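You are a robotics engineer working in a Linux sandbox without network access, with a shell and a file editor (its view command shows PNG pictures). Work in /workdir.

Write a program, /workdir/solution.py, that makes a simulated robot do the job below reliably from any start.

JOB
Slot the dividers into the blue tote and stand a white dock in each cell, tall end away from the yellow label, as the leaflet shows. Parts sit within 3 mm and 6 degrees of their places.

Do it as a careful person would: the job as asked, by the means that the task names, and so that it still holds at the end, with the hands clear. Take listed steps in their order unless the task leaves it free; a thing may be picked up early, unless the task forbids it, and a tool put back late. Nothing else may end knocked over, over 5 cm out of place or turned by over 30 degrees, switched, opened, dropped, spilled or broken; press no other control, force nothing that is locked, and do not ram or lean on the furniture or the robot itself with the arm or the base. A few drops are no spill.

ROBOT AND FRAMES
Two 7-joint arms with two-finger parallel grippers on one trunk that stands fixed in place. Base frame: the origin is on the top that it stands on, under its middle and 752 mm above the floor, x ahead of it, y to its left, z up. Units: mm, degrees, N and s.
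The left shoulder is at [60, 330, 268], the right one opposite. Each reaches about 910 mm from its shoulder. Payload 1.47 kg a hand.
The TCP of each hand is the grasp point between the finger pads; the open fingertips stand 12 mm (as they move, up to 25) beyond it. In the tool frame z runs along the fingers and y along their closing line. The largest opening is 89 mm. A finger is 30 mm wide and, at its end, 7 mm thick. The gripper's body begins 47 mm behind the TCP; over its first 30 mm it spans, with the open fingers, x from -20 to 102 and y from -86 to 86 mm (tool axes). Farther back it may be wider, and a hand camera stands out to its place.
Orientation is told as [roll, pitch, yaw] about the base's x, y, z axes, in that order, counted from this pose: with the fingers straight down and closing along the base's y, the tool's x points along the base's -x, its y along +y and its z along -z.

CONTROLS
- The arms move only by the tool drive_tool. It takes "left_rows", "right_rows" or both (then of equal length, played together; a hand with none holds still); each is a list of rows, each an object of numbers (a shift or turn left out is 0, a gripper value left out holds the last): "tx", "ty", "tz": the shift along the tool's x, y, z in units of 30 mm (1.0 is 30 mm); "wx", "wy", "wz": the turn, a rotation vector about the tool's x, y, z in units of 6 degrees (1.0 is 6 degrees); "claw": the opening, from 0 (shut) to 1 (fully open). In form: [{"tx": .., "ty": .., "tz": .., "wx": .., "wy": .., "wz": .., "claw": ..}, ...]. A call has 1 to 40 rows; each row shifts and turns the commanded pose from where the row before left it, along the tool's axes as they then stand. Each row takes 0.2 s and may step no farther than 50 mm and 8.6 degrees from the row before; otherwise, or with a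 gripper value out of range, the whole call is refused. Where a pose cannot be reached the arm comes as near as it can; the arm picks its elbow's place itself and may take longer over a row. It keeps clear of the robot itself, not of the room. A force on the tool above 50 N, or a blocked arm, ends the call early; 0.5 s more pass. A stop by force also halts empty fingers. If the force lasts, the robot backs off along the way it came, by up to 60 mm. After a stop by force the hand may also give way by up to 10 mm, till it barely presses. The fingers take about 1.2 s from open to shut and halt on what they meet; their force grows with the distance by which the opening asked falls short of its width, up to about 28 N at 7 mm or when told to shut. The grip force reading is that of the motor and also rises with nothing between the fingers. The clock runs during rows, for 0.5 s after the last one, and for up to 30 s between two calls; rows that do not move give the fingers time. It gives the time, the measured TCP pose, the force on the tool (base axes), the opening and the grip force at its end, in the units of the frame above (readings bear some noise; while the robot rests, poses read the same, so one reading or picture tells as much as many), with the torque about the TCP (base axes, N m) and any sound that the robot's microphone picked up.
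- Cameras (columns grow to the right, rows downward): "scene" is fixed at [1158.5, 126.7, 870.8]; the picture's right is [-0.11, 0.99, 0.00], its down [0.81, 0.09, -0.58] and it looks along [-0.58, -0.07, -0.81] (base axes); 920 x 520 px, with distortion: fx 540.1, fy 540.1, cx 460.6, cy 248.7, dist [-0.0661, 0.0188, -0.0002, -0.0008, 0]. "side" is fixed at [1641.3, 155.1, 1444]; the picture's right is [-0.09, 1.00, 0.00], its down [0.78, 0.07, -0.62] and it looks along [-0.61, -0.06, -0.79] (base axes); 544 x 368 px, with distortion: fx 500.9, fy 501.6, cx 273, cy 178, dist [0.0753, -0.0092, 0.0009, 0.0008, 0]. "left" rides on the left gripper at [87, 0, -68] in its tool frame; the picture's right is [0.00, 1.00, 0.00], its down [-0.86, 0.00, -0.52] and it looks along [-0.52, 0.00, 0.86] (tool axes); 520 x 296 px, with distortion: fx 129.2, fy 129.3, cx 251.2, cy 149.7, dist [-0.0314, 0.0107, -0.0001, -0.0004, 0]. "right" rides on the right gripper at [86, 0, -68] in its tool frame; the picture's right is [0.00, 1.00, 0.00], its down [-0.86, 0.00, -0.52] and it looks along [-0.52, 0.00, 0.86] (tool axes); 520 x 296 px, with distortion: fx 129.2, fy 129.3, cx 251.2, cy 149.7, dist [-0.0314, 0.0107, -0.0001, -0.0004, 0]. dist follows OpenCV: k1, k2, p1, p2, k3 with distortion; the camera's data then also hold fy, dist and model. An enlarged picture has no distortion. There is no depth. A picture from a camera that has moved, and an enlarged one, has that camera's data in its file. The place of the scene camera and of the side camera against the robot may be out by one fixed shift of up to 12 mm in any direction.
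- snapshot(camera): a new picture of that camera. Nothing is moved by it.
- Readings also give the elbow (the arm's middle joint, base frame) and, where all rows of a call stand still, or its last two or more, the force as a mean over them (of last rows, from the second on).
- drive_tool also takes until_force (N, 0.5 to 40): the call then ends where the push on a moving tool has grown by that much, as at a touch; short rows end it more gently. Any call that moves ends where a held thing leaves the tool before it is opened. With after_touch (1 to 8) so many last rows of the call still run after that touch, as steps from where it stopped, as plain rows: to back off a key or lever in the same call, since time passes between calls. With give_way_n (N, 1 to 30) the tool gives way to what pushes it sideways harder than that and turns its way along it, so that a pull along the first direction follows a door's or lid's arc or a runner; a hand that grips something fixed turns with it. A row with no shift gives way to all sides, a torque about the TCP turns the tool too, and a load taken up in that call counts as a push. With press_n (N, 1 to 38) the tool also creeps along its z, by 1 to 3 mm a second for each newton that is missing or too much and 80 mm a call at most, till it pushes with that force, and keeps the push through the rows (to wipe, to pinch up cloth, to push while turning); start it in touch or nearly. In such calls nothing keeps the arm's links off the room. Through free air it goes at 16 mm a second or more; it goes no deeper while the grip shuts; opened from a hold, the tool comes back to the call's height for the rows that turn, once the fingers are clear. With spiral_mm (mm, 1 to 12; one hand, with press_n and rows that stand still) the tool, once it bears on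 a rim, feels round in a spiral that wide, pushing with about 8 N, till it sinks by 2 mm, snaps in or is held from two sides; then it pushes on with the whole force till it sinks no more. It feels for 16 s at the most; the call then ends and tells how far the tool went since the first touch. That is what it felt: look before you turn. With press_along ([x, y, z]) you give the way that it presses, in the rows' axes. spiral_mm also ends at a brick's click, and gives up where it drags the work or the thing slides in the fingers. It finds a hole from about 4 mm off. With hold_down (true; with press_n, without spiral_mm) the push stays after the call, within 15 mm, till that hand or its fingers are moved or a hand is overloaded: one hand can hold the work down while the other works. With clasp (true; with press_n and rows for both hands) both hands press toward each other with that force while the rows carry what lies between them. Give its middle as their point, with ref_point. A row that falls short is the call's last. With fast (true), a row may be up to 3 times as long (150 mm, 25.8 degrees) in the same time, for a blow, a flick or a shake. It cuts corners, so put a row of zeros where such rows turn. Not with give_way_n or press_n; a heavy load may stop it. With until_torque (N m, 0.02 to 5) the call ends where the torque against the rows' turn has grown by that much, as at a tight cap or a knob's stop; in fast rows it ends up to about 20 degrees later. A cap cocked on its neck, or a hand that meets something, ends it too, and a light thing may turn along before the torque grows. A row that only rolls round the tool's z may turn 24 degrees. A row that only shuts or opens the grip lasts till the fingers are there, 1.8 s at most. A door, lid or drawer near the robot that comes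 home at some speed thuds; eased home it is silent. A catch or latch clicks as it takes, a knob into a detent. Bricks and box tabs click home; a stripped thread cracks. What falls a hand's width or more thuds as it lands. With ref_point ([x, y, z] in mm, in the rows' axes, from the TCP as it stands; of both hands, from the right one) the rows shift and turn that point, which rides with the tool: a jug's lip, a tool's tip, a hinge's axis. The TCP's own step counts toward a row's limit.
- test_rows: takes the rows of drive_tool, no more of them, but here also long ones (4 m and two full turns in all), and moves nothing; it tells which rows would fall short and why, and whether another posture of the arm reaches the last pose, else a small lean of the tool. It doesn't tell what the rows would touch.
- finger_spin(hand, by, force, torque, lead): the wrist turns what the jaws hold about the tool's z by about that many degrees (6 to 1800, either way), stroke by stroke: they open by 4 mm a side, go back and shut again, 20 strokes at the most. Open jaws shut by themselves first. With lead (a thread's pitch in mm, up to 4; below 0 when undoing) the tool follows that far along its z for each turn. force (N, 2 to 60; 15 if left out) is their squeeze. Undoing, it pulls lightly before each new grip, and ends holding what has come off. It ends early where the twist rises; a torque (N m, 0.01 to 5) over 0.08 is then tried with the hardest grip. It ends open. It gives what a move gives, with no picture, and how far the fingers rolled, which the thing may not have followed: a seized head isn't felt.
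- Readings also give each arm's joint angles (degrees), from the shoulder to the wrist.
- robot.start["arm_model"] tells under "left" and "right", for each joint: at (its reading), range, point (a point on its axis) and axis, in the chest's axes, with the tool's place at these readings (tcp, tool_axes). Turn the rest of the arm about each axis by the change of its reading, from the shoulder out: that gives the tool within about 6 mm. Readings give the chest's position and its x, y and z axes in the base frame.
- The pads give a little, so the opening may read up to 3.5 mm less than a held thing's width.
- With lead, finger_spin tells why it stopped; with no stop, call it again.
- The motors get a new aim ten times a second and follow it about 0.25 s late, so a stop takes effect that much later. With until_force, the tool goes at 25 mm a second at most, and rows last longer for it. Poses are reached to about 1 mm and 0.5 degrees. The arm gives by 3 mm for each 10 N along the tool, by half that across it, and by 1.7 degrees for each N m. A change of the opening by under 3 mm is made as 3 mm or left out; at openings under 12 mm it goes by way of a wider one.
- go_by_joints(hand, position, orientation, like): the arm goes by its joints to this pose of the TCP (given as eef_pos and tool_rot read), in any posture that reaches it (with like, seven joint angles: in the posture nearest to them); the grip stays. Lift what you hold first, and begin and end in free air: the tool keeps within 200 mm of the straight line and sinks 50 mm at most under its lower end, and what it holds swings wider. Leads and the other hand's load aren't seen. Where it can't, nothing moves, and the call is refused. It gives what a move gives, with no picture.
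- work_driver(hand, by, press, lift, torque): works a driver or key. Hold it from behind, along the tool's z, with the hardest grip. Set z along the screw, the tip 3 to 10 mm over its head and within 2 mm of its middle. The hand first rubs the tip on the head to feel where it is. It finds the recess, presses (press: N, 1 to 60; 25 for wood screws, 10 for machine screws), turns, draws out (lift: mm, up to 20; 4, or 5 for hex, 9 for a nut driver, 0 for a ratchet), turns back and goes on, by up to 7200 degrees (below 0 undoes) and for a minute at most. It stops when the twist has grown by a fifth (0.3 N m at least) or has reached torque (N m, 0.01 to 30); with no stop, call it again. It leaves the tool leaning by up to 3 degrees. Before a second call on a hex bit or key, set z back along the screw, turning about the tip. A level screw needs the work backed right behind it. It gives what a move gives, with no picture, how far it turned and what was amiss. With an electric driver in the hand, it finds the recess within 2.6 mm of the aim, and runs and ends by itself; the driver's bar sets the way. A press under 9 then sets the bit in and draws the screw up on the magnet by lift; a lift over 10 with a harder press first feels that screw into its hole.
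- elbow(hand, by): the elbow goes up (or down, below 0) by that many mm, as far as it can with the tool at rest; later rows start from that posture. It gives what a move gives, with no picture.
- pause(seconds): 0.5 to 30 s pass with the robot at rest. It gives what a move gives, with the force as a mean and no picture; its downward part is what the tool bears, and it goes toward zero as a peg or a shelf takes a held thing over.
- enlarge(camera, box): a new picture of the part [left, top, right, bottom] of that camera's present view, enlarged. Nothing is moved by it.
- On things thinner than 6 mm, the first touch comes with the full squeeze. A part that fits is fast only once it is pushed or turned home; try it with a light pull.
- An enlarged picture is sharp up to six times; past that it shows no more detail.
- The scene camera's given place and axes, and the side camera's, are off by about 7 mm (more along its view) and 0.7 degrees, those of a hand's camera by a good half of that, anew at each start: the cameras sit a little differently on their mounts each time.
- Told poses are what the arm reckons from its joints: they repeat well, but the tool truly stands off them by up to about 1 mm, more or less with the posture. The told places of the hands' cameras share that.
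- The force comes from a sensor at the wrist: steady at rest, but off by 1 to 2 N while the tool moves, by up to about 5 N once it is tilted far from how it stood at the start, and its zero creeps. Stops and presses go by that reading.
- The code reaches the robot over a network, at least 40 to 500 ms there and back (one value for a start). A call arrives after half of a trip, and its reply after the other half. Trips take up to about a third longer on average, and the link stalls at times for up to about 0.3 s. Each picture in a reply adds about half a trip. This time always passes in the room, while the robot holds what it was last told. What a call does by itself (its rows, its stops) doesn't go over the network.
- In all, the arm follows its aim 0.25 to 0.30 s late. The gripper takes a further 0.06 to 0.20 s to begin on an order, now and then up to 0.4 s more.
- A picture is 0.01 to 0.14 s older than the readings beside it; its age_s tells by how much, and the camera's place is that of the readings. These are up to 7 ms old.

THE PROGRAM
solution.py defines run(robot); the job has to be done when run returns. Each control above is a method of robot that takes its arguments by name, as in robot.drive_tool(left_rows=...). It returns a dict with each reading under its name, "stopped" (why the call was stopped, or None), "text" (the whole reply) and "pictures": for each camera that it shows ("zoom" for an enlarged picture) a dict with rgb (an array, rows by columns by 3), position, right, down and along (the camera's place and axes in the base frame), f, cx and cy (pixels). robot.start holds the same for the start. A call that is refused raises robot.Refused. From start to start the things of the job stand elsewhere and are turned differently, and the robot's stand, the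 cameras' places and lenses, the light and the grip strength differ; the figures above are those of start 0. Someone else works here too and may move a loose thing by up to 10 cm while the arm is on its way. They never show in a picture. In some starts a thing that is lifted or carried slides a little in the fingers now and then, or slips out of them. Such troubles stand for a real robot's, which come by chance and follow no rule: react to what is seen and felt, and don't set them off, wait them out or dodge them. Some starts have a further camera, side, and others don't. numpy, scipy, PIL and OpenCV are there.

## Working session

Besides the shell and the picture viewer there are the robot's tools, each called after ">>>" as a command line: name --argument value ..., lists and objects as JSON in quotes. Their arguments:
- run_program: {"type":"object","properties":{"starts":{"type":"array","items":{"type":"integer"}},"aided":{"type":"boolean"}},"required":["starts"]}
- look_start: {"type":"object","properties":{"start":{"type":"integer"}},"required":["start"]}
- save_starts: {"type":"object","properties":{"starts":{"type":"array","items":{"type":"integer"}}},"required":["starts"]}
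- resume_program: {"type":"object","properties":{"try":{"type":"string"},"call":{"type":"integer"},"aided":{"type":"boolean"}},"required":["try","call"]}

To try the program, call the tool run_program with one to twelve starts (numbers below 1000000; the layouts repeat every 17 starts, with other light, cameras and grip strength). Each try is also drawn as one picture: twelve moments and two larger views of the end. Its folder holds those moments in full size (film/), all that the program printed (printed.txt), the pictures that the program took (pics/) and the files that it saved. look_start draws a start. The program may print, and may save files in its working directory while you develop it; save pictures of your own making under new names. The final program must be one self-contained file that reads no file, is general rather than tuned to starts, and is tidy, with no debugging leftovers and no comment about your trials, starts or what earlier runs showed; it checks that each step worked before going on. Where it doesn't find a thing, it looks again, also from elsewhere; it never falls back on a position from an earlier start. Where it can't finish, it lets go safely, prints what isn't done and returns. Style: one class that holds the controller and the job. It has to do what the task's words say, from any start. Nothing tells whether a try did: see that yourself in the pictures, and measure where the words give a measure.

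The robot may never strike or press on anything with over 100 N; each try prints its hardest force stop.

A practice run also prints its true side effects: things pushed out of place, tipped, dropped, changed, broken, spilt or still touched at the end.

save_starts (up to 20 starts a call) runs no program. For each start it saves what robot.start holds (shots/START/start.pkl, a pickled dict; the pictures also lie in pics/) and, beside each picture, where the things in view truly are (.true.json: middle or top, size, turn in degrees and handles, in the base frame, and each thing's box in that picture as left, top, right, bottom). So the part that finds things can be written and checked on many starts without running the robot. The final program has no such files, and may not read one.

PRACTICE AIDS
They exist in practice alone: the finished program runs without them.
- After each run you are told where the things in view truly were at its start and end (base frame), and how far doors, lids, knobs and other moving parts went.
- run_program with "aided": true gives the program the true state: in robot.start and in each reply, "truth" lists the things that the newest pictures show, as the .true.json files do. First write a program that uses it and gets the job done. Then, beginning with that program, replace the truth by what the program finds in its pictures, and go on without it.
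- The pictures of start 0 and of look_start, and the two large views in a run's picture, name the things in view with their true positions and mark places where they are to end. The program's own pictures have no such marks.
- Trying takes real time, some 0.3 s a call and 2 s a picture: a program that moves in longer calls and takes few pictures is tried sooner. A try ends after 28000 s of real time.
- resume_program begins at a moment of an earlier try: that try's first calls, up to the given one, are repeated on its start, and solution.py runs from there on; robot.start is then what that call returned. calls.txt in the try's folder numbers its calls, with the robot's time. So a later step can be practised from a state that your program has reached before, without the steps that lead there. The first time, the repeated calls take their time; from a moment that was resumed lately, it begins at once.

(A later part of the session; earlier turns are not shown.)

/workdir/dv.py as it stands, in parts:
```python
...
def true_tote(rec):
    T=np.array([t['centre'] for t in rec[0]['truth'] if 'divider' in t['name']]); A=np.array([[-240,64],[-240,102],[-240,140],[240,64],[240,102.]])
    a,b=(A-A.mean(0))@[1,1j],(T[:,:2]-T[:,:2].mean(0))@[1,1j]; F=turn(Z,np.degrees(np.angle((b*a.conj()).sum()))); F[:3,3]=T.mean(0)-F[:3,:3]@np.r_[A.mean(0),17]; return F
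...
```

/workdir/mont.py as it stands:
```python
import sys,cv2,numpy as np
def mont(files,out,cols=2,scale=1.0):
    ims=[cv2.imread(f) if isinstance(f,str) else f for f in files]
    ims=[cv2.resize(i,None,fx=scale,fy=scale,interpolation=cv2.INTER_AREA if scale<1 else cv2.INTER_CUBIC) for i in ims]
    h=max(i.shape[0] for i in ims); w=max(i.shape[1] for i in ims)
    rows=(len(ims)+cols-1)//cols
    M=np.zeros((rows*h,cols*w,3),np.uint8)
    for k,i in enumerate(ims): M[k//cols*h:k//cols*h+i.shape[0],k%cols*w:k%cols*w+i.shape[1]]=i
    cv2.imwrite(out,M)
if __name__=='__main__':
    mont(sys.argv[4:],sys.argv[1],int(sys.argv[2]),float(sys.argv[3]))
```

>>> run_program --starts '[13,14,15,16,17,18,19,27,21,22,23,24]' --aided true

```text
start 13: the program ran to its end; ended at 861 s after 647 calls; force stops 0; side effects: none; picture: runs/018_start13/film.png
truly, at the start (base frame, mm): long divider middle [319.0, 116.0, 25.0], turned 43.0 degrees; long divider middle [293.0, 144.0, 25.0], turned 43.0 degrees; long divider middle [268.0, 172.0, 25.0], turned 43.0 degrees; cross divider middle [673.0, 440.0, 25.0], turned 43.0 degrees; cross divider middle [647.0, 468.0, 25.0], turned 43.0 degrees; white charging dock middle [494.0, 64.0, 32.0], turned 31.0 degrees; white charging dock middle [419.0, -4.0, 32.0], turned 42.0 degrees; white charging dock middle [347.0, -89.0, 32.0], turned -100.0 degrees; white charging dock middle [418.0, 115.0, 32.0], turned 46.0 degrees; white charging dock middle [362.0, 63.0, 32.0], turned 44.0 degrees; white charging dock middle [281.0, 5.0, 32.0], turned -7.0 degrees; white charging dock middle [724.0, 276.0, 32.0], turned 43.0 degrees; white charging dock middle [781.0, 328.0, 32.0], turned 46.0 degrees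; white charging dock middle [805.0, 447.0, 32.0], turned 99.0 degrees; white charging dock middle [649.0, 337.0, 32.0], turned -162.0 degrees; white charging dock middle [721.0, 392.0, 32.0], turned 40.0 degrees
truly, at the end (base frame, mm): long divider middle [501.0, 196.0, 29.0], turned 133.0 degrees; long divider middle [538.0, 231.0, 29.0], turned 133.0 degrees; long divider middle [576.0, 267.0, 29.0], turned 132.0 degrees; cross divider middle [563.0, 204.0, 29.0], turned 43.0 degrees; cross divider middle [513.0, 258.0, 29.0], turned 43.0 degrees; white charging dock middle [518.0, 214.0, 36.0], turned 43.0 degrees; white charging dock middle [481.0, 180.0, 36.0], turned 42.0 degrees; white charging dock middle [432.0, 234.0, 36.0], turned 42.0 degrees; white charging dock middle [545.0, 338.0, 36.0], turned 44.0 degrees; white charging dock middle [508.0, 302.0, 36.0], turned 43.0 degrees; white charging dock middle [469.0, 268.0, 36.0], turned 43.0 degrees; white charging dock middle [531.0, 126.0, 36.0], turned 42.0 degrees; white charging dock middle [607.0, 196.0, 36.0], turned 43.0 degrees; white charging dock middle [645.0, 231.0, 36.0], turned 43.0 degrees; white charging dock middle [556.0, 250.0, 36.0], turned 43.0 degrees; white charging dock middle [570.0, 160.0, 36.0], turned 43.0 degrees

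start 14: the program ran to its end; ended at 843 s after 677 calls; force stops 0; side effects: none; picture: runs/018_start14/film.png
truly, at the start (base frame, mm): long divider middle [343.0, 140.0, 23.0], turned 50.0 degrees; long divider middle [314.0, 165.0, 23.0], turned 50.0 degrees; long divider middle [285.0, 189.0, 23.0], turned 50.0 degrees; cross divider middle [654.0, 506.0, 23.0], turned 50.0 degrees; cross divider middle [625.0, 531.0, 23.0], turned 50.0 degrees; white charging dock middle [535.0, 66.0, 31.0], turned 107.0 degrees; white charging dock middle [336.0, 26.0, 31.0], turned 83.0 degrees; white charging dock middle [401.0, -64.0, 30.0], turned 167.0 degrees; white charging dock middle [423.0, 169.0, 31.0], turned 138.0 degrees; white charging dock middle [393.0, 93.0, 31.0], turned 51.0 degrees; white charging dock middle [233.0, 196.0, 22.0], turned -38.0 degrees; white charging dock middle [785.0, 305.0, 27.0], turned 24.0 degrees; white charging dock middle [775.0, 408.0, 31.0], turned 53.0 degrees; white charging dock middle [826.0, 467.0, 31.0], turned 54.0 degrees; white charging dock middle [659.0, 407.0, 31.0], turned 53.0 degrees; white charging dock middle [708.0, 464.0, 31.0], turned 48.0 degrees
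truly, at the end (base frame, mm): long divider middle [513.0, 243.0, 27.0], turned 140.0 degrees; long divider middle [547.0, 282.0, 27.0], turned 140.0 degrees; long divider middle [580.0, 321.0, 27.0], turned 140.0 degrees; cross divider middle [575.0, 258.0, 27.0], turned 50.0 degrees; cross divider middle [519.0, 305.0, 27.0], turned 50.0 degrees; white charging dock middle [529.0, 263.0, 35.0], turned 51.0 degrees; white charging dock middle [539.0, 389.0, 35.0], turned 51.0 degrees; white charging dock middle [497.0, 223.0, 35.0], turned 51.0 degrees; white charging dock middle [473.0, 310.0, 35.0], turned 52.0 degrees; white charging dock middle [506.0, 349.0, 35.0], turned 50.0 degrees; white charging dock middle [440.0, 270.0, 35.0], turned 50.0 degrees; white charging dock middle [619.0, 254.0, 35.0], turned 50.0 degrees; white charging dock middle [552.0, 175.0, 35.0], turned 50.0 degrees; white charging dock middle [652.0, 293.0, 35.0], turned 53.0 degrees; white charging dock middle [562.0, 301.0, 35.0], turned 51.0 degrees; white charging dock middle [597.0, 341.0, 35.0], turned 50.0 degrees

start 15: the program ran to its end; ended at 1128 s after 751 calls; force stops 0; side effects: none; picture: runs/018_start15/film.png
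truly, at the start (base frame, mm): long divider middle [347.0, 96.0, 20.0], turned 43.0 degrees; long divider middle [321.0, 124.0, 20.0], turned 43.0 degrees; long divider middle [295.0, 152.0, 20.0], turned 43.0 degrees; cross divider middle [700.0, 420.0, 20.0], turned 43.0 degrees; cross divider middle [675.0, 448.0, 20.0], turned 43.0 degrees; white charging dock middle [522.0, -3.0, 27.0], turned 58.0 degrees; white charging dock middle [447.0, -23.0, 27.0], turned 42.0 degrees; white charging dock middle [390.0, -103.0, 27.0], turned -40.0 degrees; white charging dock middle [197.0, 124.0, 18.0], turned -55.0 degrees; white charging dock middle [418.0, 84.0, 27.0], turned -138.0 degrees; white charging dock middle [318.0, -10.0, 27.0], turned -26.0 degrees; white charging dock middle [752.0, 256.0, 27.0], turned 43.0 degrees; white charging dock middle [808.0, 308.0, 27.0], turned 46.0 degrees; white charging dock middle [823.0, 430.0, 27.0], turned 51.0 degrees; white charging dock middle [693.0, 322.0, 27.0], turned 46.0 degrees; white charging dock middle [749.0, 372.0, 27.0], turned 40.0 degrees
truly, at the end (base frame, mm): long divider middle [528.0, 177.0, 24.0], turned 132.0 degrees; long divider middle [565.0, 211.0, 24.0], turned 133.0 degrees; long divider middle [604.0, 247.0, 24.0], turned 133.0 degrees; cross divider middle [591.0, 184.0, 24.0], turned 42.0 degrees; cross divider middle [541.0, 238.0, 24.0], turned 42.0 degrees; white charging dock middle [546.0, 195.0, 31.0], turned 43.0 degrees; white charging dock middle [508.0, 160.0, 31.0], turned 42.0 degrees; white charging dock middle [497.0, 248.0, 31.0], turned 45.0 degrees; white charging dock middle [458.0, 214.0, 31.0], turned 43.0 degrees; white charging dock middle [574.0, 318.0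, 31.0], turned 43.0 degrees; white charging dock middle [534.0, 283.0, 31.0], turned 43.0 degrees; white charging dock middle [596.0, 141.0, 31.0], turned 44.0 degrees; white charging dock middle [634.0, 175.0, 31.0], turned 43.0 degrees; white charging dock middle [671.0, 210.0, 31.0], turned 42.0 degrees; white charging dock middle [584.0, 229.0, 31.0], turned 43.0 degrees; white charging dock middle [557.0, 105.0, 31.0], turned 43.0 degrees

start 16: the program ran to its end; ended at 897 s after 549 calls; force stops 0; side effects: none; picture: runs/018_start16/film.png
truly, at the start (base frame, mm): long divider middle [477.0, -132.0, 26.0], turned 94.0 degrees; long divider middle [439.0, -134.0, 26.0], turned 94.0 degrees; long divider middle [401.0, -137.0, 26.0], turned 94.0 degrees; cross divider middle [444.0, 347.0, 26.0], turned 94.0 degrees; cross divider middle [406.0, 344.0, 26.0], turned 94.0 degrees; white charging dock middle [627.0, -48.0, 33.0], turned 98.0 degrees; white charging dock middle [633.0, -128.0, 33.0], turned 94.0 degrees; white charging dock middle [674.0, -232.0, 33.0], turned -43.0 degrees; white charging dock middle [540.0, -55.0, 33.0], turned 98.0 degrees; white charging dock middle [545.0, -131.0, 33.0], turned 95.0 degrees; white charging dock middle [550.0, -207.0, 33.0], turned 91.0 degrees; white charging dock middle [626.0, 289.0, 33.0], turned -74.0 degrees; white charging dock middle [667.0, 380.0, 29.0], turned 96.0 degrees; white charging dock middle [594.0, 470.0, 33.0], turned 52.0 degrees; white charging dock middle [496.0, 281.0, 33.0], turned -87.0 degrees; white charging dock middle [557.0, 363.0, 33.0], turned -4.0 degrees
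truly, at the end (base frame, mm): long divider middle [529.0, 61.0, 30.0], turned -176.0 degrees; long divider middle [525.0, 113.0, 30.0], turned -176.0 degrees; long divider middle [522.0, 164.0, 30.0], turned -176.0 degrees; cross divider middle [562.0, 115.0, 30.0], turned 94.0 degrees; cross divider middle [489.0, 110.0, 30.0], turned 94.0 degrees; white charging dock middle [591.0, 194.0, 37.0], turned 95.0 degrees; white charging dock middle [603.0, 40.0, 37.0], turned 94.0 degrees; white charging dock middle [595.0, 143.0, 37.0], turned 94.0 degrees; white charging dock middle [522.0, 138.0, 37.0], turned 94.0 degrees; white charging dock middle [530.0, 35.0, 37.0], turned 94.0 degrees; white charging dock middle [446.0, 184.0, 37.0], turned 94.0 degrees; white charging dock middle [520.0, 189.0, 37.0], turned 96.0 degrees; white charging dock middle [600.0, 90.0, 37.0], turned 94.0 degrees; white charging dock middle [527.0, 85.0, 37.0], turned 95.0 degrees; white charging dock middle [456.0, 31.0, 37.0], turned 94.0 degrees; white charging dock middle [450.0, 131.0, 37.0], turned 95.0 degrees

start 17: the program ran to its end; ended at 938 s after 678 calls; force stops 0; side effects: none; picture: runs/018_start17/film.png
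truly, at the start (base frame, mm): long divider middle [318.0, 38.0, 18.0], turned 38.0 degrees; long divider middle [295.0, 68.0, 18.0], turned 38.0 degrees; long divider middle [271.0, 98.0, 18.0], turned 38.0 degrees; cross divider middle [695.0, 335.0, 18.0], turned 38.0 degrees; cross divider middle [671.0, 365.0, 18.0], turned 38.0 degrees; white charging dock middle [472.0, -39.0, 25.0], turned 43.0 degrees; white charging dock middle [410.0, -89.0, 25.0], turned 38.0 degrees; white charging dock middle [353.0, -134.0, 25.0], turned 42.0 degrees; white charging dock middle [417.0, 30.0, 25.0], turned 42.0 degrees; white charging dock middle [357.0, -18.0, 25.0], turned 40.0 degrees; white charging dock middle [306.0, -55.0, 25.0], turned 34.0 degrees; white charging dock middle [788.0, 116.0, 21.0], turned -122.0 degrees; white charging dock middle [829.0, 196.0, 25.0], turned 180.0 degrees; white charging dock middle [893.0, 266.0, 25.0], turned 12.0 degrees; white charging dock middle [680.0, 237.0, 25.0], turned 42.0 degrees; white charging dock middle [739.0, 284.0, 25.0], turned 36.0 degrees
truly, at the end (base frame, mm): long divider middle [506.0, 105.0, 22.0], turned 128.0 degrees; long divider middle [545.0, 136.0, 22.0], turned 128.0 degrees; long divider middle [586.0, 168.0, 22.0], turned 128.0 degrees; cross divider middle [568.0, 107.0, 22.0], turned 38.0 degrees; cross divider middle [523.0, 165.0, 22.0], turned 38.0 degrees; white charging dock middle [525.0, 120.0, 29.0], turned 38.0 degrees; white charging dock middle [521.0, 210.0, 29.0], turned 39.0 degrees; white charging dock middle [440.0, 148.0, 29.0], turned 38.0 degrees; white charging dock middle [486.0, 90.0, 29.0], turned 41.0 degrees; white charging dock middle [562.0, 242.0,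 29.0], turned 39.0 degrees; white charging dock middle [481.0, 178.0, 29.0], turned 39.0 degrees; white charging dock middle [571.0, 62.0, 29.0], turned 38.0 degrees; white charging dock middle [612.0, 95.0, 29.0], turned 40.0 degrees; white charging dock middle [651.0, 127.0, 29.0], turned 39.0 degrees; white charging dock middle [567.0, 151.0, 29.0], turned 38.0 degrees; white charging dock middle [605.0, 185.0, 29.0], turned 38.0 degrees

start 18: the program ran to its end; ended at 951 s after 668 calls; force stops 0; side effects: none; picture: runs/018_start18/film.png
truly, at the start (base frame, mm): long divider middle [313.0, 102.0, 24.0], turned 44.0 degrees; long divider middle [287.0, 129.0, 24.0], turned 44.0 degrees; long divider middle [260.0, 156.0, 24.0], turned 44.0 degrees; cross divider middle [657.0, 437.0, 24.0], turned 44.0 degrees; cross divider middle [631.0, 464.0, 24.0], turned 44.0 degrees; white charging dock middle [474.0, 41.0, 31.0], turned 49.0 degrees; white charging dock middle [417.0, -15.0, 31.0], turned 44.0 degrees; white charging dock middle [386.0, -89.0, 31.0], turned 91.0 degrees; white charging dock middle [413.0, 104.0, 31.0], turned 48.0 degrees; white charging dock middle [358.0, 51.0, 31.0], turned 46.0 degrees; white charging dock middle [303.0, -3.0, 31.0], turned 42.0 degrees; white charging dock middle [748.0, 231.0, 29.0], turned -149.0 degrees; white charging dock middle [768.0, 327.0, 31.0], turned 47.0 degrees; white charging dock middle [814.0, 416.0, 31.0], turned -58.0 degrees; white charging dock middle [676.0, 298.0, 31.0], turned 129.0 degrees; white charging dock middle [707.0, 390.0, 31.0], turned 42.0 degrees
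truly, at the end (base frame, mm): long divider middle [493.0, 187.0, 28.0], turned 134.0 degrees; long divider middle [530.0, 223.0, 28.0], turned 134.0 degrees; long divider middle [566.0, 258.0, 28.0], turned 134.0 degrees; cross divider middle [555.0, 197.0, 28.0], turned 44.0 degrees; cross divider middle [504.0, 249.0, 28.0], turned 44.0 degrees; white charging dock middle [511.0, 203.0, 35.0], turned 43.0 degrees; white charging dock middle [474.0, 169.0, 35.0], turned 44.0 degrees; white charging dock middle [424.0, 221.0, 35.0], turned 45.0 degrees; white charging dock middle [532.0, 330.0, 35.0], turned 44.0 degrees; white charging dock middle [497.0, 292.0, 35.0], turned 43.0 degrees; white charging dock middle [460.0, 257.0, 35.0], turned 44.0 degrees; white charging dock middle [562.0, 152.0, 35.0], turned 45.0 degrees; white charging dock middle [599.0, 188.0, 35.0], turned 44.0 degrees; white charging dock middle [637.0, 222.0, 35.0], turned 43.0 degrees; white charging dock middle [548.0, 241.0, 35.0], turned 44.0 degrees; white charging dock middle [525.0, 117.0, 35.0], turned 44.0 degrees

start 19: the program ran to its end; ended at 793 s after 604 calls; force stops 0; side effects: none; picture: runs/018_start19/film.png
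truly, at the start (base frame, mm): long divider middle [363.0, 131.0, 17.0], turned 47.0 degrees; long divider middle [335.0, 157.0, 17.0], turned 47.0 degrees; long divider middle [307.0, 184.0, 17.0], turned 47.0 degrees; cross divider middle [692.0, 481.0, 17.0], turned 47.0 degrees; cross divider middle [664.0, 507.0, 17.0], turned 47.0 degrees; white charging dock middle [549.0, 50.0, 23.0], turned 40.0 degrees; white charging dock middle [472.0, 20.0, 24.0], turned 46.0 degrees; white charging dock middle [422.0, -33.0, 24.0], turned 50.0 degrees; white charging dock middle [462.0, 138.0, 24.0], turned 50.0 degrees; white charging dock middle [401.0, 88.0, 24.0], turned -170.0 degrees; white charging dock middle [357.0, 27.0, 24.0], turned 44.0 degrees; white charging dock middle [755.0, 321.0, 24.0], turned 48.0 degrees; white charging dock middle [808.0, 376.0, 24.0], turned 50.0 degrees; white charging dock middle [861.0, 433.0, 24.0], turned 51.0 degrees; white charging dock middle [692.0, 382.0, 24.0], turned 50.0 degrees; white charging dock middle [743.0, 436.0, 24.0], turned 45.0 degrees
truly, at the end (base frame, mm): long divider middle [537.0, 225.0, 21.0], turned 137.0 degrees; long divider middle [573.0, 263.0, 21.0], turned 137.0 degrees; long divider middle [608.0, 300.0, 21.0], turned 137.0 degrees; cross divider middle [600.0, 237.0, 21.0], turned 47.0 degrees; cross divider middle [546.0, 288.0, 21.0], turned 47.0 degrees; white charging dock middle [555.0, 244.0, 28.0], turned 46.0 degrees; white charging dock middle [520.0, 206.0, 28.0], turned 47.0 degrees; white charging dock middle [571.0, 370.0, 28.0], turned 47.0 degrees; white charging dock middle [537.0, 330.0, 28.0], turned 47.0 degrees; white charging dock middle [467.0, 256.0, 28.0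], turned 48.0 degrees; white charging dock middle [501.0, 293.0, 28.0], turned 47.0 degrees; white charging dock middle [625.0, 318.0, 28.0], turned 46.0 degrees; white charging dock middle [608.0, 193.0, 28.0], turned 47.0 degrees; white charging dock middle [679.0, 268.0, 28.0], turned 48.0 degrees; white charging dock middle [590.0, 281.0, 28.0], turned 48.0 degrees; white charging dock middle [573.0, 156.0, 28.0], turned 46.0 degrees

start 27: the program ran to its end; ended at 762 s after 570 calls; force stops 0; side effects: none; picture: runs/018_start27/film.png
truly, at the start (base frame, mm): long divider middle [270.0, 98.0, 18.0], turned 41.0 degrees; long divider middle [245.0, 127.0, 18.0], turned 41.0 degrees; long divider middle [220.0, 156.0, 18.0], turned 41.0 degrees; cross divider middle [633.0, 413.0, 18.0], turned 41.0 degrees; cross divider middle [608.0, 442.0, 18.0], turned 41.0 degrees; white charging dock middle [428.0, 28.0, 25.0], turned 45.0 degrees; white charging dock middle [367.0, -24.0, 25.0], turned 41.0 degrees; white charging dock middle [313.0, -71.0, 25.0], turned 44.0 degrees; white charging dock middle [370.0, 95.0, 25.0], turned 45.0 degrees; white charging dock middle [312.0, 45.0, 25.0], turned 42.0 degrees; white charging dock middle [254.0, -5.0, 25.0], turned 38.0 degrees; white charging dock middle [663.0, 238.0, 25.0], turned 28.0 degrees; white charging dock middle [737.0, 298.0, 25.0], turned 44.0 degrees; white charging dock middle [803.0, 336.0, 25.0], turned -124.0 degrees; white charging dock middle [623.0, 315.0, 25.0], turned 44.0 degrees; white charging dock middle [679.0, 364.0, 25.0], turned 39.0 degrees
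truly, at the end (base frame, mm): long divider middle [454.0, 175.0, 22.0], turned 131.0 degrees; long divider middle [492.0, 208.0, 22.0], turned 131.0 degrees; long divider middle [532.0, 241.0, 22.0], turned 131.0 degrees; cross divider middle [517.0, 180.0, 22.0], turned 41.0 degrees; cross divider middle [468.0, 236.0, 22.0], turned 41.0 degrees; white charging dock middle [472.0, 192.0, 29.0], turned 41.0 degrees; white charging dock middle [434.0, 159.0, 29.0], turned 41.0 degrees; white charging dock middle [385.0, 214.0, 29.0], turned 40.0 degrees; white charging dock middle [502.0, 316.0, 29.0], turned 40.0 degrees; white charging dock middle [463.0, 281.0, 29.0], turned 41.0 degrees; white charging dock middle [424.0, 248.0, 29.0], turned 40.0 degrees; white charging dock middle [550.0, 259.0, 29.0], turned 41.0 degrees; white charging dock middle [521.0, 136.0, 29.0], turned 41.0 degrees; white charging dock middle [599.0, 203.0, 29.0], turned 42.0 degrees; white charging dock middle [511.0, 225.0, 29.0], turned 41.0 degrees; white charging dock middle [480.0, 103.0, 29.0], turned 40.0 degrees

start 21: the program ran to its end; ended at 862 s after 627 calls; force stops 0; side effects: none; picture: runs/018_start21/film.png
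truly, at the start (base frame, mm): long divider middle [359.0, 72.0, 16.0], turned 50.0 degrees; long divider middle [330.0, 97.0, 16.0], turned 50.0 degrees; long divider middle [301.0, 121.0, 16.0], turned 50.0 degrees; cross divider middle [669.0, 438.0, 16.0], turned 50.0 degrees; cross divider middle [640.0, 463.0, 16.0], turned 50.0 degrees; white charging dock middle [525.0, 27.0, 23.0], turned 54.0 degrees; white charging dock middle [473.0, -34.0, 23.0], turned 49.0 degrees; white charging dock middle [446.0, -116.0, 23.0], turned -9.0 degrees; white charging dock middle [457.0, 84.0, 23.0], turned 53.0 degrees; white charging dock middle [408.0, 25.0, 23.0], turned 51.0 degrees; white charging dock middle [349.0, -42.0, 23.0], turned 14.0 degrees; white charging dock middle [741.0, 282.0, 23.0], turned 51.0 degrees; white charging dock middle [788.0, 324.0, 23.0], turned 39.0 degrees; white charging dock middle [883.0, 393.0, 23.0], turned -89.0 degrees; white charging dock middle [674.0, 339.0, 23.0], turned 53.0 degrees; white charging dock middle [723.0, 397.0, 23.0], turned 48.0 degrees
truly, at the end (base frame, mm): long divider middle [530.0, 175.0, 20.0], turned 140.0 degrees; long divider middle [563.0, 214.0, 20.0], turned 140.0 degrees; long divider middle [596.0, 253.0, 20.0], turned 140.0 degrees; cross divider middle [591.0, 189.0, 20.0], turned 50.0 degrees; cross divider middle [535.0, 237.0, 20.0], turned 50.0 degrees; white charging dock middle [546.0, 194.0, 27.0], turned 50.0 degrees; white charging dock middle [513.0, 156.0, 27.0], turned 51.0 degrees; white charging dock middle [490.0, 241.0, 27.0], turned 50.0 degrees; white charging dock middle [557.0, 321.0, 27.0], turned 52.0 degrees; white charging dock middle [524.0, 282.0, 27.0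], turned 51.0 degrees; white charging dock middle [456.0, 203.0, 27.0], turned 51.0 degrees; white charging dock middle [569.0, 107.0, 27.0], turned 51.0 degrees; white charging dock middle [636.0, 186.0, 27.0], turned 51.0 degrees; white charging dock middle [668.0, 225.0, 27.0], turned 51.0 degrees; white charging dock middle [580.0, 234.0, 27.0], turned 51.0 degrees; white charging dock middle [613.0, 273.0, 27.0], turned 50.0 degrees

start 22: the program ran to its end; ended at 1062 s after 691 calls; force stops 0; side effects: none; picture: runs/018_start22/film.png
truly, at the start (base frame, mm): long divider middle [358.0, 35.0, 20.0], turned 38.0 degrees; long divider middle [335.0, 65.0, 20.0], turned 38.0 degrees; long divider middle [311.0, 95.0, 20.0], turned 38.0 degrees; cross divider middle [736.0, 331.0, 20.0], turned 38.0 degrees; cross divider middle [712.0, 361.0, 20.0], turned 38.0 degrees; white charging dock middle [512.0, -43.0, 27.0], turned 43.0 degrees; white charging dock middle [449.0, -92.0, 27.0], turned 38.0 degrees; white charging dock middle [382.0, -176.0, 27.0], turned 56.0 degrees; white charging dock middle [457.0, 26.0, 27.0], turned 42.0 degrees; white charging dock middle [397.0, -21.0, 27.0], turned 39.0 degrees; white charging dock middle [337.0, -68.0, 27.0], turned 35.0 degrees; white charging dock middle [775.0, 163.0, 27.0], turned 39.0 degrees; white charging dock middle [859.0, 157.0, 25.0], turned 33.0 degrees; white charging dock middle [702.0, 415.0, 27.0], turned 105.0 degrees; white charging dock middle [721.0, 233.0, 27.0], turned 42.0 degrees; white charging dock middle [780.0, 279.0, 27.0], turned 36.0 degrees
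truly, at the end (base frame, mm): long divider middle [546.0, 100.0, 24.0], turned 128.0 degrees; long divider middle [586.0, 132.0, 24.0], turned -52.0 degrees; long divider middle [627.0, 164.0, 24.0], turned 128.0 degrees; cross divider middle [609.0, 103.0, 24.0], turned 38.0 degrees; cross divider middle [563.0, 161.0, 24.0], turned 38.0 degrees; white charging dock middle [567.0, 116.0, 31.0], turned 40.0 degrees; white charging dock middle [562.0, 205.0, 31.0], turned 42.0 degrees; white charging dock middle [480.0, 142.0, 31.0], turned 42.0 degrees; white charging dock middle [525.0, 85.0, 31.0], turned 39.0 degrees; white charging dock middle [601.0, 238.0, 31.0], turned 40.0 degrees; white charging dock middle [521.0, 174.0, 31.0], turned 40.0 degrees; white charging dock middle [571.0, 27.0, 31.0], turned 39.0 degrees; white charging dock middle [652.0, 90.0, 31.0], turned 38.0 degrees; white charging dock middle [607.0, 148.0, 31.0], turned 39.0 degrees; white charging dock middle [647.0, 180.0, 31.0], turned 40.0 degrees; white charging dock middle [611.0, 59.0, 31.0], turned 39.0 degrees

start 23: the program ran to its end; ended at 1177 s after 715 calls; force stops 0; side effects: none; picture: runs/018_start23/film.png
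truly, at the start (base frame, mm): long divider middle [340.0, 42.0, 24.0], turned 42.0 degrees; long divider middle [315.0, 71.0, 24.0], turned 42.0 degrees; long divider middle [290.0, 99.0, 24.0], turned 42.0 degrees; cross divider middle [699.0, 361.0, 24.0], turned 42.0 degrees; cross divider middle [674.0, 389.0, 24.0], turned 42.0 degrees; white charging dock middle [498.0, -26.0, 31.0], turned 46.0 degrees; white charging dock middle [461.0, -97.0, 31.0], turned 33.0 degrees; white charging dock middle [384.0, -127.0, 31.0], turned 45.0 degrees; white charging dock middle [440.0, 40.0, 31.0], turned 45.0 degrees; white charging dock middle [382.0, -11.0, 31.0], turned 43.0 degrees; white charging dock middle [325.0, -62.0, 31.0], turned 39.0 degrees; white charging dock middle [786.0, 137.0, 27.0], turned 10.0 degrees; white charging dock middle [805.0, 246.0, 31.0], turned 45.0 degrees; white charging dock middle [864.0, 298.0, 31.0], turned 46.0 degrees; white charging dock middle [691.0, 262.0, 31.0], turned 45.0 degrees; white charging dock middle [747.0, 312.0, 31.0], turned 39.0 degrees
truly, at the end (base frame, mm): long divider middle [523.0, 119.0, 28.0], turned 132.0 degrees; long divider middle [561.0, 153.0, 28.0], turned 132.0 degrees; long divider middle [600.0, 188.0, 28.0], turned 132.0 degrees; cross divider middle [586.0, 126.0, 28.0], turned 42.0 degrees; cross divider middle [537.0, 180.0, 28.0], turned 42.0 degrees; white charging dock middle [543.0, 137.0, 35.0], turned 43.0 degrees; white charging dock middle [571.0, 261.0, 35.0], turned 42.0 degrees; white charging dock middle [494.0, 191.0, 35.0], turned 43.0 degrees; white charging dock middle [504.0, 103.0, 35.0], turned 43.0 degrees; white charging dock middle [533.0, 225.0, 35.0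], turned 43.0 degrees; white charging dock middle [456.0, 157.0, 35.0], turned 43.0 degrees; white charging dock middle [630.0, 116.0, 35.0], turned 43.0 degrees; white charging dock middle [553.0, 48.0, 35.0], turned 43.0 degrees; white charging dock middle [668.0, 151.0, 35.0], turned 42.0 degrees; white charging dock middle [581.0, 171.0, 35.0], turned 43.0 degrees; white charging dock middle [619.0, 205.0, 35.0], turned 42.0 degrees

start 24: the program ran to its end; ended at 957 s after 603 calls; force stops 0; side effects: none; picture: runs/018_start24/film.png
truly, at the start (base frame, mm): long divider middle [368.0, 115.0, 23.0], turned 50.0 degrees; long divider middle [339.0, 139.0, 23.0], turned 50.0 degrees; long divider middle [310.0, 164.0, 23.0], turned 50.0 degrees; cross divider middle [678.0, 481.0, 23.0], turned 50.0 degrees; cross divider middle [649.0, 506.0, 23.0], turned 50.0 degrees; white charging dock middle [561.0, 64.0, 30.0], turned -122.0 degrees; white charging dock middle [483.0, 9.0, 30.0], turned 49.0 degrees; white charging dock middle [436.0, -46.0, 30.0], turned 53.0 degrees; white charging dock middle [467.0, 126.0, 30.0], turned 54.0 degrees; white charging dock middle [417.0, 68.0, 30.0], turned 51.0 degrees; white charging dock middle [368.0, 10.0, 30.0], turned 47.0 degrees; white charging dock middle [750.0, 325.0, 30.0], turned 51.0 degrees; white charging dock middle [799.0, 383.0, 30.0], turned 53.0 degrees; white charging dock middle [849.0, 443.0, 30.0], turned 54.0 degrees; white charging dock middle [683.0, 383.0, 30.0], turned 53.0 degrees; white charging dock middle [732.0, 440.0, 30.0], turned 48.0 degrees
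truly, at the end (base frame, mm): long divider middle [538.0, 218.0, 27.0], turned 140.0 degrees; long divider middle [570.0, 257.0, 27.0], turned 140.0 degrees; long divider middle [604.0, 297.0, 27.0], turned 140.0 degrees; cross divider middle [599.0, 234.0, 27.0], turned 50.0 degrees; cross divider middle [543.0, 281.0, 27.0], turned 50.0 degrees; white charging dock middle [553.0, 238.0, 34.0], turned 51.0 degrees; white charging dock middle [521.0, 199.0, 34.0], turned 51.0 degrees; white charging dock middle [564.0, 365.0, 34.0], turned 51.0 degrees; white charging dock middle [531.0, 324.0, 34.0], turned 51.0 degrees; white charging dock middle [464.0, 246.0, 34.0], turned 51.0 degrees; white charging dock middle [497.0, 285.0, 34.0], turned 51.0 degrees; white charging dock middle [575.0, 152.0, 34.0], turned 49.0 degrees; white charging dock middle [610.0, 191.0, 34.0], turned 51.0 degrees; white charging dock middle [676.0, 270.0, 34.0], turned 51.0 degrees; white charging dock middle [587.0, 279.0, 34.0], turned 51.0 degrees; white charging dock middle [621.0, 317.0, 34.0], turned 51.0 degrees
```

```bash
cd /workdir && sed -i "s/for t in rec\[0\]\['truth'\] if 'divider'/for t in rec[0]['truth'] if 'divider'/" dv.py && grep -h "LIMITS" runs/018_start13/log.txt; grep -h "^END\|^The tote\|^Not in" runs/018_*/log.txt | paste - - ; python3 lg.py 018 8 | cut -c1-260; python3 ev.py 018 v
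```

```text
LIMITS [(-1, -1), (-1, -1), (-1, -1)]
The tote is packed.	END calls 647 t 860.2 real 819 cpu 64 rss 392
The tote is packed.	END calls 677 t 843.1 real 825 cpu 85 rss 380
The tote is packed.	END calls 751 t 1126.1 real 991 cpu 62 rss 394
The tote is packed.	END calls 549 t 896.5 real 739 cpu 42 rss 316
The tote is packed.	END calls 678 t 937.2 real 863 cpu 73 rss 378
The tote is packed.	END calls 668 t 950.2 real 887 cpu 74 rss 384
The tote is packed.	END calls 604 t 792.3 real 765 cpu 64 rss 348
The tote is packed.	END calls 627 t 860.6 real 793 cpu 52 rss 391
The tote is packed.	END calls 691 t 1060.5 real 921 cpu 78 rss 385
The tote is packed.	END calls 715 t 1174.8 real 983 cpu 62 rss 401
The tote is packed.	END calls 603 t 954.3 real 854 cpu 54 rss 387
The tote is packed.	END calls 570 t 762.0 real 721 cpu 49 rss 332
===== 018_start13 The tote is packed. END calls 647 t 860.2 real 819 cpu 64 rss 392
 adopt long divider 0.61 [-242.4 65.5 11.6 -1.6 -0.6 -0.1] ERR [-1.6 0.1 -4.4] yaw -0.7 tilt 2/0
 adopt long divider 0.60 [-242.2 103.8 11.5 -1.2 -0.7 -0.1] ERR [-1.1 0.2 -4.4] yaw -0.7 tilt 1/0
 fit 90 pick long divider 0.70 alt 0.70 moved [ 2.4 -1.8 0. 0. 0. 0.2] ERR [ 1.3 -1.6 -4.3] yaw -0.5 tilt 1/0
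 fit 94 pick long divider 0.55 alt 0.55 moved [ 0.5 -1.2 0. 0. -0. 0.1] ERR [-1.2 -1.1 -4.3] yaw -0.6 tilt 2/0
 fit 102 put cross divider 0.70 alt 0.70 moved [-1.7 0.3 -0. -0. 0. -0.1] ERR [ 2.7 -1. 1.1] yaw 0.3 tilt 0/180
 fit 107 put cross divider 0.66 alt 0.66 moved [ 2.3 -0.2 -0. 0. -0. 0.2] ERR [ 3.4 -1.3 1.1] yaw -0.4 tilt 0/180
 fit 111 line_up dock 0.53 moved [-0.2 0.1 -0.2 0.6 0.4 -0.1] ERR [ 2.6 -1.4 1.8] yaw -0.6 tilt 1/4
 fit 166 pick dock 0.59 alt 0.15 moved [ 2.4 1.2 -0. -0. 0. 1.1] ERR [ 2.6 -0.5 0.1] yaw -0.6 tilt 0/0
adoptD 12 min 0.51 max [2.5 2.1 2.7 1.7] | adopt 5 min 0.57 max [2.2 1.7 4.4 0.7] | pick 5 min 0.55 max [1.6 1.6 4.3 0.6] | line_up 13 min 0.54 max [1.1 1.9 1.7 0.4] | put 5 min 0.66 max [3.4 2.2 1.1 0.4] | pickD 14 min 0.58 max [2.6 2.5 2.7 1.6] | line_upD 35
===== 018_start14 The tote is packed. END calls 677 t 843.1 real 825 cpu 85 rss 380
 adopt dock 0.65 [ 171.4 -167.2 21.1 6.9 -1.9 -31.2] ERR [ 1.2 -0.9 1.1] yaw -5.3 tilt 7/10
 fit 102 put cross divider 0.64 alt 0.64 moved [ 2.8 -0.6 -0. 0. -0. -0. ] ERR [ 3.1 -0.3 0.9] yaw -0.1 tilt 0/180
 fit 106 put cross divider 0.68 alt 0.68 moved [ 2.3 -0.3 -0. 0. -0. 0.1] ERR [3.3 0.3 0.9] yaw -0.0 tilt 0/180
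 fit 114 pick dock 0.47 alt 0.42 moved [ -0.4 8. -0. -0. -0. 177.9] ERR [-6.8 -0.2 -1. ] yaw 178.2 tilt 0/0
Setback: a dock stands another way round than it seemed to.
 stop 322 drive_tool stopped in row 7 (right hand): the held thing left the tool; [ 0.1 -0.3 0.3]
 forget dock [-359.6 -109.5 22.2 -5. -2.2 116.6]
Setback: a dock slipped out.
adoptD 13 min 0.55 max [1.6 1.2 1.8 5.3] | adopt 5 min 0.65 max [0.9 1.4 1.  0.2] | pick 5 min 0.55 max [2.  0.3 1.  0.1] | line_up 10 min 0.50 max [1.1 0.6 1.  0.3] | put 5 min 0.64 max [3.3 1.2 0.9 0.2] | pickD 17 min 0.47 max [  6.8   1.4   1.9 178.2] | lin
===== 018_start15 The tote is packed. END calls 751 t 1126.1 real 991 cpu 62 rss 394
 adopt dock 0.63 [168.1 -4. 23. -0. 0. 3.6] ERR [-0.4 -2.6 1.1] yaw -0.2 tilt 0/0
 adopt dock 0.56 [242.9 -92.1 23. 0. 0. 1.1] ERR [-1.4 -3.1 1.1] yaw -2.7 tilt 0/0
 forget dock [-331.2 185. 14. 0. 0. -97.9]
Setback: a dock could not be gripped.
 LOST 137 [('white', [-263.0, 202.0, 13.0, -100.0], 0)]
 fit 144 pick dock 0.66 alt 0.48 moved [ 0. -1.6 -0. 0. 0. -0.2] ERR [-2.7 0.7 1.6] yaw -0.5 tilt 1/2
 like off 261 [ 51.9 0.2 -0.3 133.8 2.4 46.7 114.3] [-22.7 -0.1 22.8 0.2 -0.3 -0.4 0.5]
 like off 288 [ 34.5 1.4 0. 132.6 -0. 46. -13.3] [-18.8 -0. 18.8 0.2 -0.6 -0.3 0.5]
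adopt 5 min 0.62 max [0.2 2.3 2.1 0.9] | adoptD 13 min 0.56 max [1.4 3.1 2.3 4.5] | pick 5 min 0.57 max [1.1 0.6 2.1 0.5] | line_up 11 min 0.52 max [1.5 2.  2.5 0.5] | put 5 min 0.65 max [2.1 2.2 2.1 0.8] | pickD 16 min 0.60 max [2.7 2.  2.6 2. ] | line_upD 47
===== 018_start16 The tote is packed. END calls 549 t 896.5 real 739 cpu 42 rss 316
 fit 99 put cross divider 0.69 alt 0.69 moved [ 2.6 -0.4 -0. 0. -0. 0. ] ERR [2.7 0.6 0.4] yaw 0.1 tilt 0/180
 fit 135 pick dock 0.47 alt 0.38 moved [ 1.1 6.8 0. 0. 0. -178.7] ERR [4.7 4.2 1.1] yaw 179.9 tilt 1/0
Setback: a dock stands another way round than it seemed to.
 forget dock [-166.1 -92.7 23. -0. 0. 3.9]
Setback: a dock could not be gripped.
 LOST 205 [('white', [-151.0, -35.0, 24.0, -1.0], 0)]
adopt 5 min 0.65 max [1.1 1.  0.5 0.2] | adoptD 13 min 0.59 max [0.7 1.5 1.1 1.4] | pick 5 min 0.60 max [1.3 0.4 0.5 0.3] | line_up 7 min 0.56 max [0.9 0.6 0.4 0.3] | put 5 min 0.64 max [2.7 0.8 0.4 0.2] | pickD 15 min 0.47 max [  4.7   4.2   1.1 179.9] | line
===== 018_start17 The tote is packed. END calls 678 t 937.2 real 863 cpu 73 rss 378
 adopt long divider 0.68 [-238.9 66.8 11.2 0.4 -0.1 -0. ] ERR [ 0.9 1.4 -5.8] yaw 0.4 tilt 0/0
 fit 94 pick long divider 0.57 alt 0.57 moved [ 0.5 -1.7 0. 0. -0. -0.1] ERR [ 1.4 -0.4 -5.8] yaw 0.3 tilt 0/0
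 fit 101 put cross divider 0.76 alt 0.76 moved [-2.1 -0.5 -0. 0. -0. 0. ] ERR [-2.7 -0.8 0. ] yaw 0.4 tilt 0/180
 fit 106 pick dock 0.44 alt 0.41 moved [ -0.1 9.2 0. 0. -0. -179.1] ERR [ 0.7 8.2 -1. ] yaw 179.2 tilt 0/0
Setback: a dock stands another way round than it seemed to.
 fit 153 pick dock 0.10 alt 0.06 moved [ -2.6 1.2 -0. 0. -0. 179.8] ERR [20.2 50.6 -0.9] yaw -177.8 tilt 0/0
 forget dock [243.8 -4.1 23. -0. -0. -2. ]
Setback: a dock is not where it was.
adopt 5 min 0.67 max [0.9 1.4 5.8 0.5] | adoptD 13 min 0.48 max [1.1 1.7 1.  1.7] | pick 5 min 0.57 max [1.4 0.5 5.8 0.4] | line_up 8 min 0.66 max [0.5 1.2 1.3 0.6] | put 5 min 0.69 max [2.7 1.7 0.  0.6] | pickD 19 min 0.10 max [  1.2   8.2   1.  179.2] | line
===== 018_start18 The tote is packed. END calls 668 t 950.2 real 887 cpu 74 rss 384
 lower False [ 0.5 -0.2 43.8] opening 2.3 [-0.1 0.1 0. ]
 fit 119 pick dock 0.11 alt 0.08 moved [ 2.8 1.7 -0. 0. 0. -0.8] ERR [-21.7 -17.3 -0.4] yaw -0.1 tilt 0/0
 forget dock [-243. -4.3 23. -0. -0. 1.5]
Setback: a dock is not where it was.
 LOST 144 [('white', [-219.0, 15.0, 23.0, 1.0], 0)]
 forget dock [-218.5 14.5 23. -0. -0. 0.6]
Setback: a dock could not be gripped.
 LOST 170 [('white', [-219.0, 15.0, 23.0, 1.0], 0)]
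adopt 5 min 0.62 max [0.6 0.7 0.6 0.3] | adoptD 14 min 0.53 max [1.2 1.1 1.2 1.7] | pick 5 min 0.70 max [1.5 0.6 0.6 0.3] | line_up 11 min 0.65 max [1.  0.7 1.5 0.6] | put 5 min 0.72 max [2.3 1.4 0.6 0.3] | pickD 16 min 0.11 max [21.7 17.3  1.2  1.5] | line_up
===== 018_start19 The tote is packed. END calls 604 t 792.3 real 765 cpu 64 rss 348
 like off 215 [ 4.5 2.1 -0. 131. 0. 46.9 -38.6] [ 17.3 0.1 -17.2 -0.1 0.8 0.1 -0.6]
LEAFLET 476 [-12.6 206.2 -9. -0. -0. 0.2] -> [117.4 206.7 -9. -0. -0. 0.2]
 now 492 [118.1 208.2 -9. -0. -0. 0.6]
LEAFLET 588 [118.1 208.2 -9. -0. -0. 0.6] -> [-12.6 206.2 -9. -0. -0. 0.2]
 now 604 [-12.1 209.5 -9. 0. -0. 0.4]
adopt 5 min 0.65 max [0.7 1.4 0.9 0.3] | adoptD 12 min 0.56 max [0.8 1.2 1.  1.3] | pick 5 min 0.60 max [1.8 0.9 0.9 0.2] | line_up 9 min 0.63 max [1.2 0.6 2.1 0.6] | put 5 min 0.73 max [1.9 0.6 0.9 0.2] | pickD 14 min 0.65 max [1.2 2.5 1.  1.5] | line_upD 31 
===== 018_start21 The tote is packed. END calls 627 t 860.6 real 793 cpu 52 rss 391
 lower False [-0.1 0.5 43.2] opening 2.4 [-0.4 0.1 -0.5]
 like off 200 [ 17.6 -2.5 0. 136.3 -0. 46.1 157.2] [ 17.7 -0.1 -17.4 0.1 -1. -0.2 0.8]
LEAFLET 533 [ 57.9 204.6 -9. -0. -0. -6.1] -> [187.2 190.7 -9. -0. -0. -6.1]
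 now 550 [187.7 192.9 -9. -0. 0. -5.9]
LEAFLET 611 [187.7 192.9 -9. -0. 0. -5.9] -> [ 57.9 204.6 -9. -0. -0. -6.1]
 now 627 [ 58.3 207.8 -9. -0. 0. -6. ]
adopt 5 min 0.62 max [1.  1.1 1.9 0.5] | adoptD 12 min 0.49 max [1.  2.  1.5 2.1] | pick 5 min 0.56 max [2.  0.3 1.9 0.5] | line_up 12 min 0.64 max [1.  1.6 1.1 0.7] | put 5 min 0.74 max [1.5 2.2 1.8 0.6] | pickD 13 min 0.52 max [2.2 1.8 1.5 1.6] | line_upD 36
===== 018_start22 The tote is packed. END calls 691 t 1060.5 real 921 cpu 78 rss 385
 stop 372 go_by_joints stopped (left hand): the held thing left the tool; the comma
 like off 372 [ 17.6 17. -2. 114.5 15.6 37.3 -47.7] [ 5.1 6.9 -16.3 -5.3 0.4 -2.8 22.4]
 forget dock [266.3 152.5 24.9 3.4 -1.8 66.9]
Setback: a dock slipped out.
 LOST 163 [('white', [217.0, 93.0, 23.0, 34.0], 0)]
 fit 171 pick dock 0.67 alt 0.36 moved [ 0.4 -2.5 -0. 0. -0. 0.3] ERR [-0.4 -2.9 -0.1] yaw -0.8 tilt 0/0
 fit 185 pick dock 0.54 alt 0.45 moved [ -0.6 10.4 -0. -0. -0. 179.6] ERR [-9. 0.4 -0.1] yaw 179.9 tilt 0/0
Setback: a dock stands another way round than it seemed to.
adoptD 13 min 0.56 max [1.3 0.8 1.8 1.7] | adopt 5 min 0.69 max [1.4 1.  0.9 0.1] | pick 5 min 0.60 max [1.9 0.8 0.9 0.1] | line_up 6 min 0.67 max [1.  0.8 1.3 0.3] | put 5 min 0.70 max [1.6 1.  0.9 0.3] | pickD 18 min 0.54 max [  9.    2.9   1.9 179.9] | line
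===== 018_start23 The tote is packed. END calls 715 t 1174.8 real 983 cpu 62 rss 401
 stop 210 drive_tool stopped in row 7 (left hand): the held thing left the tool; [-0.2 0.2 -0.7]
 forget dock [-318.3 -91.7 23. 0. -0. 3.4]
Setback: a dock slipped out.
 LOST 140 [('white', [-319.0, -80.0, 23.0, 3.0], 0)]
 fit 201 pick dock 0.59 alt 0.34 moved [ 1. -1.6 -0. 0. -0. -0.3] ERR [ 0.7 -2.9 -0.1] yaw -0.7 tilt 0/0
LEAFLET 655 [ 34.9 191.6 -9. 0. -0. -1.9] -> [164.8 187.3 -9. 0. -0. -1.9]
 now 671 [162.7 185. -9. 0. -0. -2.1]
 fit 233 pick dock 0.65 alt 0.26 moved [ 0.7 -1.7 -0. 0. -0. 0. ] ERR [-0.3 -2.8 -0.1] yaw -0.6 tilt 0/0
adopt 5 min 0.68 max [1.9 1.  0.9 0.6] | adoptD 13 min 0.47 max [2.4 1.7 2.4 0.9] | pick 5 min 0.69 max [1.4 0.7 0.9 0.6] | line_up 9 min 0.68 max [0.3 1.4 0.5 0.6] | put 5 min 0.69 max [0.7 1.8 0.9 0.6] | pickD 17 min 0.44 max [1.6 2.9 2.4 1.5] | line_upD 40 
===== 018_start24 The tote is packed. END calls 603 t 954.3 real 854 cpu 54 rss 387
LEAFLET 542 [ 38.4 193.1 -9. -0. -0. 3.2] -> [168.2 200.2 -9. -0. -0. 3.2]
 now 557 [167.6 201.5 -9. 0. 0. 2.9]
LEAFLET 586 [167.6 201.5 -9. 0. 0. 2.9] -> [ 38.4 193.1 -9. -0. -0. 3.2]
 now 603 [ 39.4 194.6 -9. 0. -0. 3.2]
adopt 5 min 0.60 max [1.6 0.7 1.  0.7] | adoptD 12 min 0.52 max [1.  2.2 1.3 2.7] | pick 5 min 0.56 max [2.4 1.  1.  0.5] | line_up 9 min 0.57 max [1.6 1.2 0.8 0.7] | put 5 min 0.71 max [2.4 1.5 1.  0.5] | pickD 13 min 0.59 max [1.3 2.  1.3 1.5] | line_upD 33 
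===== 018_start27 The tote is packed. END calls 570 t 762.0 real 721 cpu 49 rss 332
 adopt dock 0.63 [243.6 -91.7 23. 0. 0. 2.5] ERR [-1. -2.6 0.4] yaw -0.9 tilt 0/0
 like off 272 [ 2.1 2.1 -0. 130.7 0. 47.2 -47.4] [ 17.1 0.1 -16.9 0.1 0.7 -0.2 -0.1]
adopt 5 min 0.61 max [0.8 1.4 1.4 0.5] | adoptD 12 min 0.57 max [1.8 2.6 0.4 1.3] | pick 5 min 0.70 max [0.9 1.  1.4 0.4] | line_up 9 min 0.63 max [0.7 1.  2.2 0.8] | put 5 min 0.72 max [1.8 0.9 1.4 0.6] | pickD 14 min 0.56 max [1.  2.2 0.4 1.8] | line_upD 31 
start13 mean [-0.   1.6  0.5  0.3] sd [0.7 0.7 0.  0.6] worst [2.3 2.3 2.8] yaw 2 div 1.8
start14 mean [-0.7  1.1  1.5  1.2] sd [0.5 0.6 0.  0.9] worst [1.9 1.9 2.4] yaw 3 div 1.1
start15 mean [-0.6  1.9  0.5  0.6] sd [0.6 0.5 0.  0.8] worst [2.5 2.5 2.6] yaw 3 div 1.8
start16 mean [-0.2 -0.1  0.5  0.5] sd [0.8 0.7 0.  0.7] worst [1.6 1.6 1.7] yaw 2 div 1.5
start17 mean [0.  0.3 0.5 0.6] sd [0.7 0.9 0.  0.9] worst [1.5 1.7 1.9] yaw 3 div 1.2
start18 mean [-1.1 -0.5  0.5 -0.3] sd [0.5 1.  0.  0.7] worst [2.  2.6 2.8] yaw 1 div 1.5
start19 mean [-1.   0.9  0.5  0.3] sd [0.4 0.7 0.  0.7] worst [1.7 2.  2.6] yaw 1 div 1.6
start21 mean [0.2 0.2 0.5 1.1] sd [0.6 0.4 0.  0.6] worst [1.  1.2 1.3] yaw 2 div 1.1
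start22 mean [-0.4 -0.4  0.5  1.7] sd [0.3 0.6 0.  1.2] worst [1.  1.2 1.5] yaw 4 div 1.0
start23 mean [0.  0.3 0.5 1.1] sd [0.3 0.6 0.  0.4] worst [0.8 1.2 1.3] yaw 1 div 1.4
start24 mean [-0.1  2.2  0.5  1. ] sd [0.7 0.6 0.  0.6] worst [2.6 3.1 3.5] yaw 1 div 1.9
start27 mean [-0.2  2.2  0.5 -0.2] sd [0.5 0.7 0.  0.6] worst [2.7 3.1 3.6] yaw 1 div 1.6
all [-0.34, 0.8, 0.7, 1.16] hover seen [0.04, 0.05, 0.35, 0.38] hover true [-0.4, -0.13, 0.67, 0.67] hover vis err [0.44, 0.19, 0.62, 0.59] put vis err [0.89, -0.26, 0.62, 0.53] hover->put true [0.08, 0.51, 0.81, 1.15] seen [0.53, 0.06, 0.77, 0.98] put seen [0.57, 0.12, 0.64, 0.89]
[-77.1  73.4] [-0.28, 0.83, 0.68, 1.17]
[-25.7  73.4] [-0.66, 0.68, 0.54, 1.11]
[25.7 73.4] [-0.63, 0.26, 0.78, 1.18]
[77.1 73.4] [0.07, 1.3, 0.7, 1.09]
[-77.1   0. ] [-0.04, 0.91, 0.61, 0.85]
[-25.7   0. ] [-0.66, 0.75, 0.65, 1.38]
[25.7  0. ] [-0.23, 0.85, 0.69, 1.27]
[77.1  0. ] [-0.21, 0.66, 0.63, 0.91]
[-77.1 -73.4] [-0.61, 1.12, 0.57, 1.27]
[-25.7 -73.4] [-0.48, 0.64, 0.69, 0.96]
[ 25.7 -73.4] [0.0, 0.44, 0.51, 0.83]
[ 77.1 -73.4] [-0.28, 0.99, 0.67, 1.26]
```

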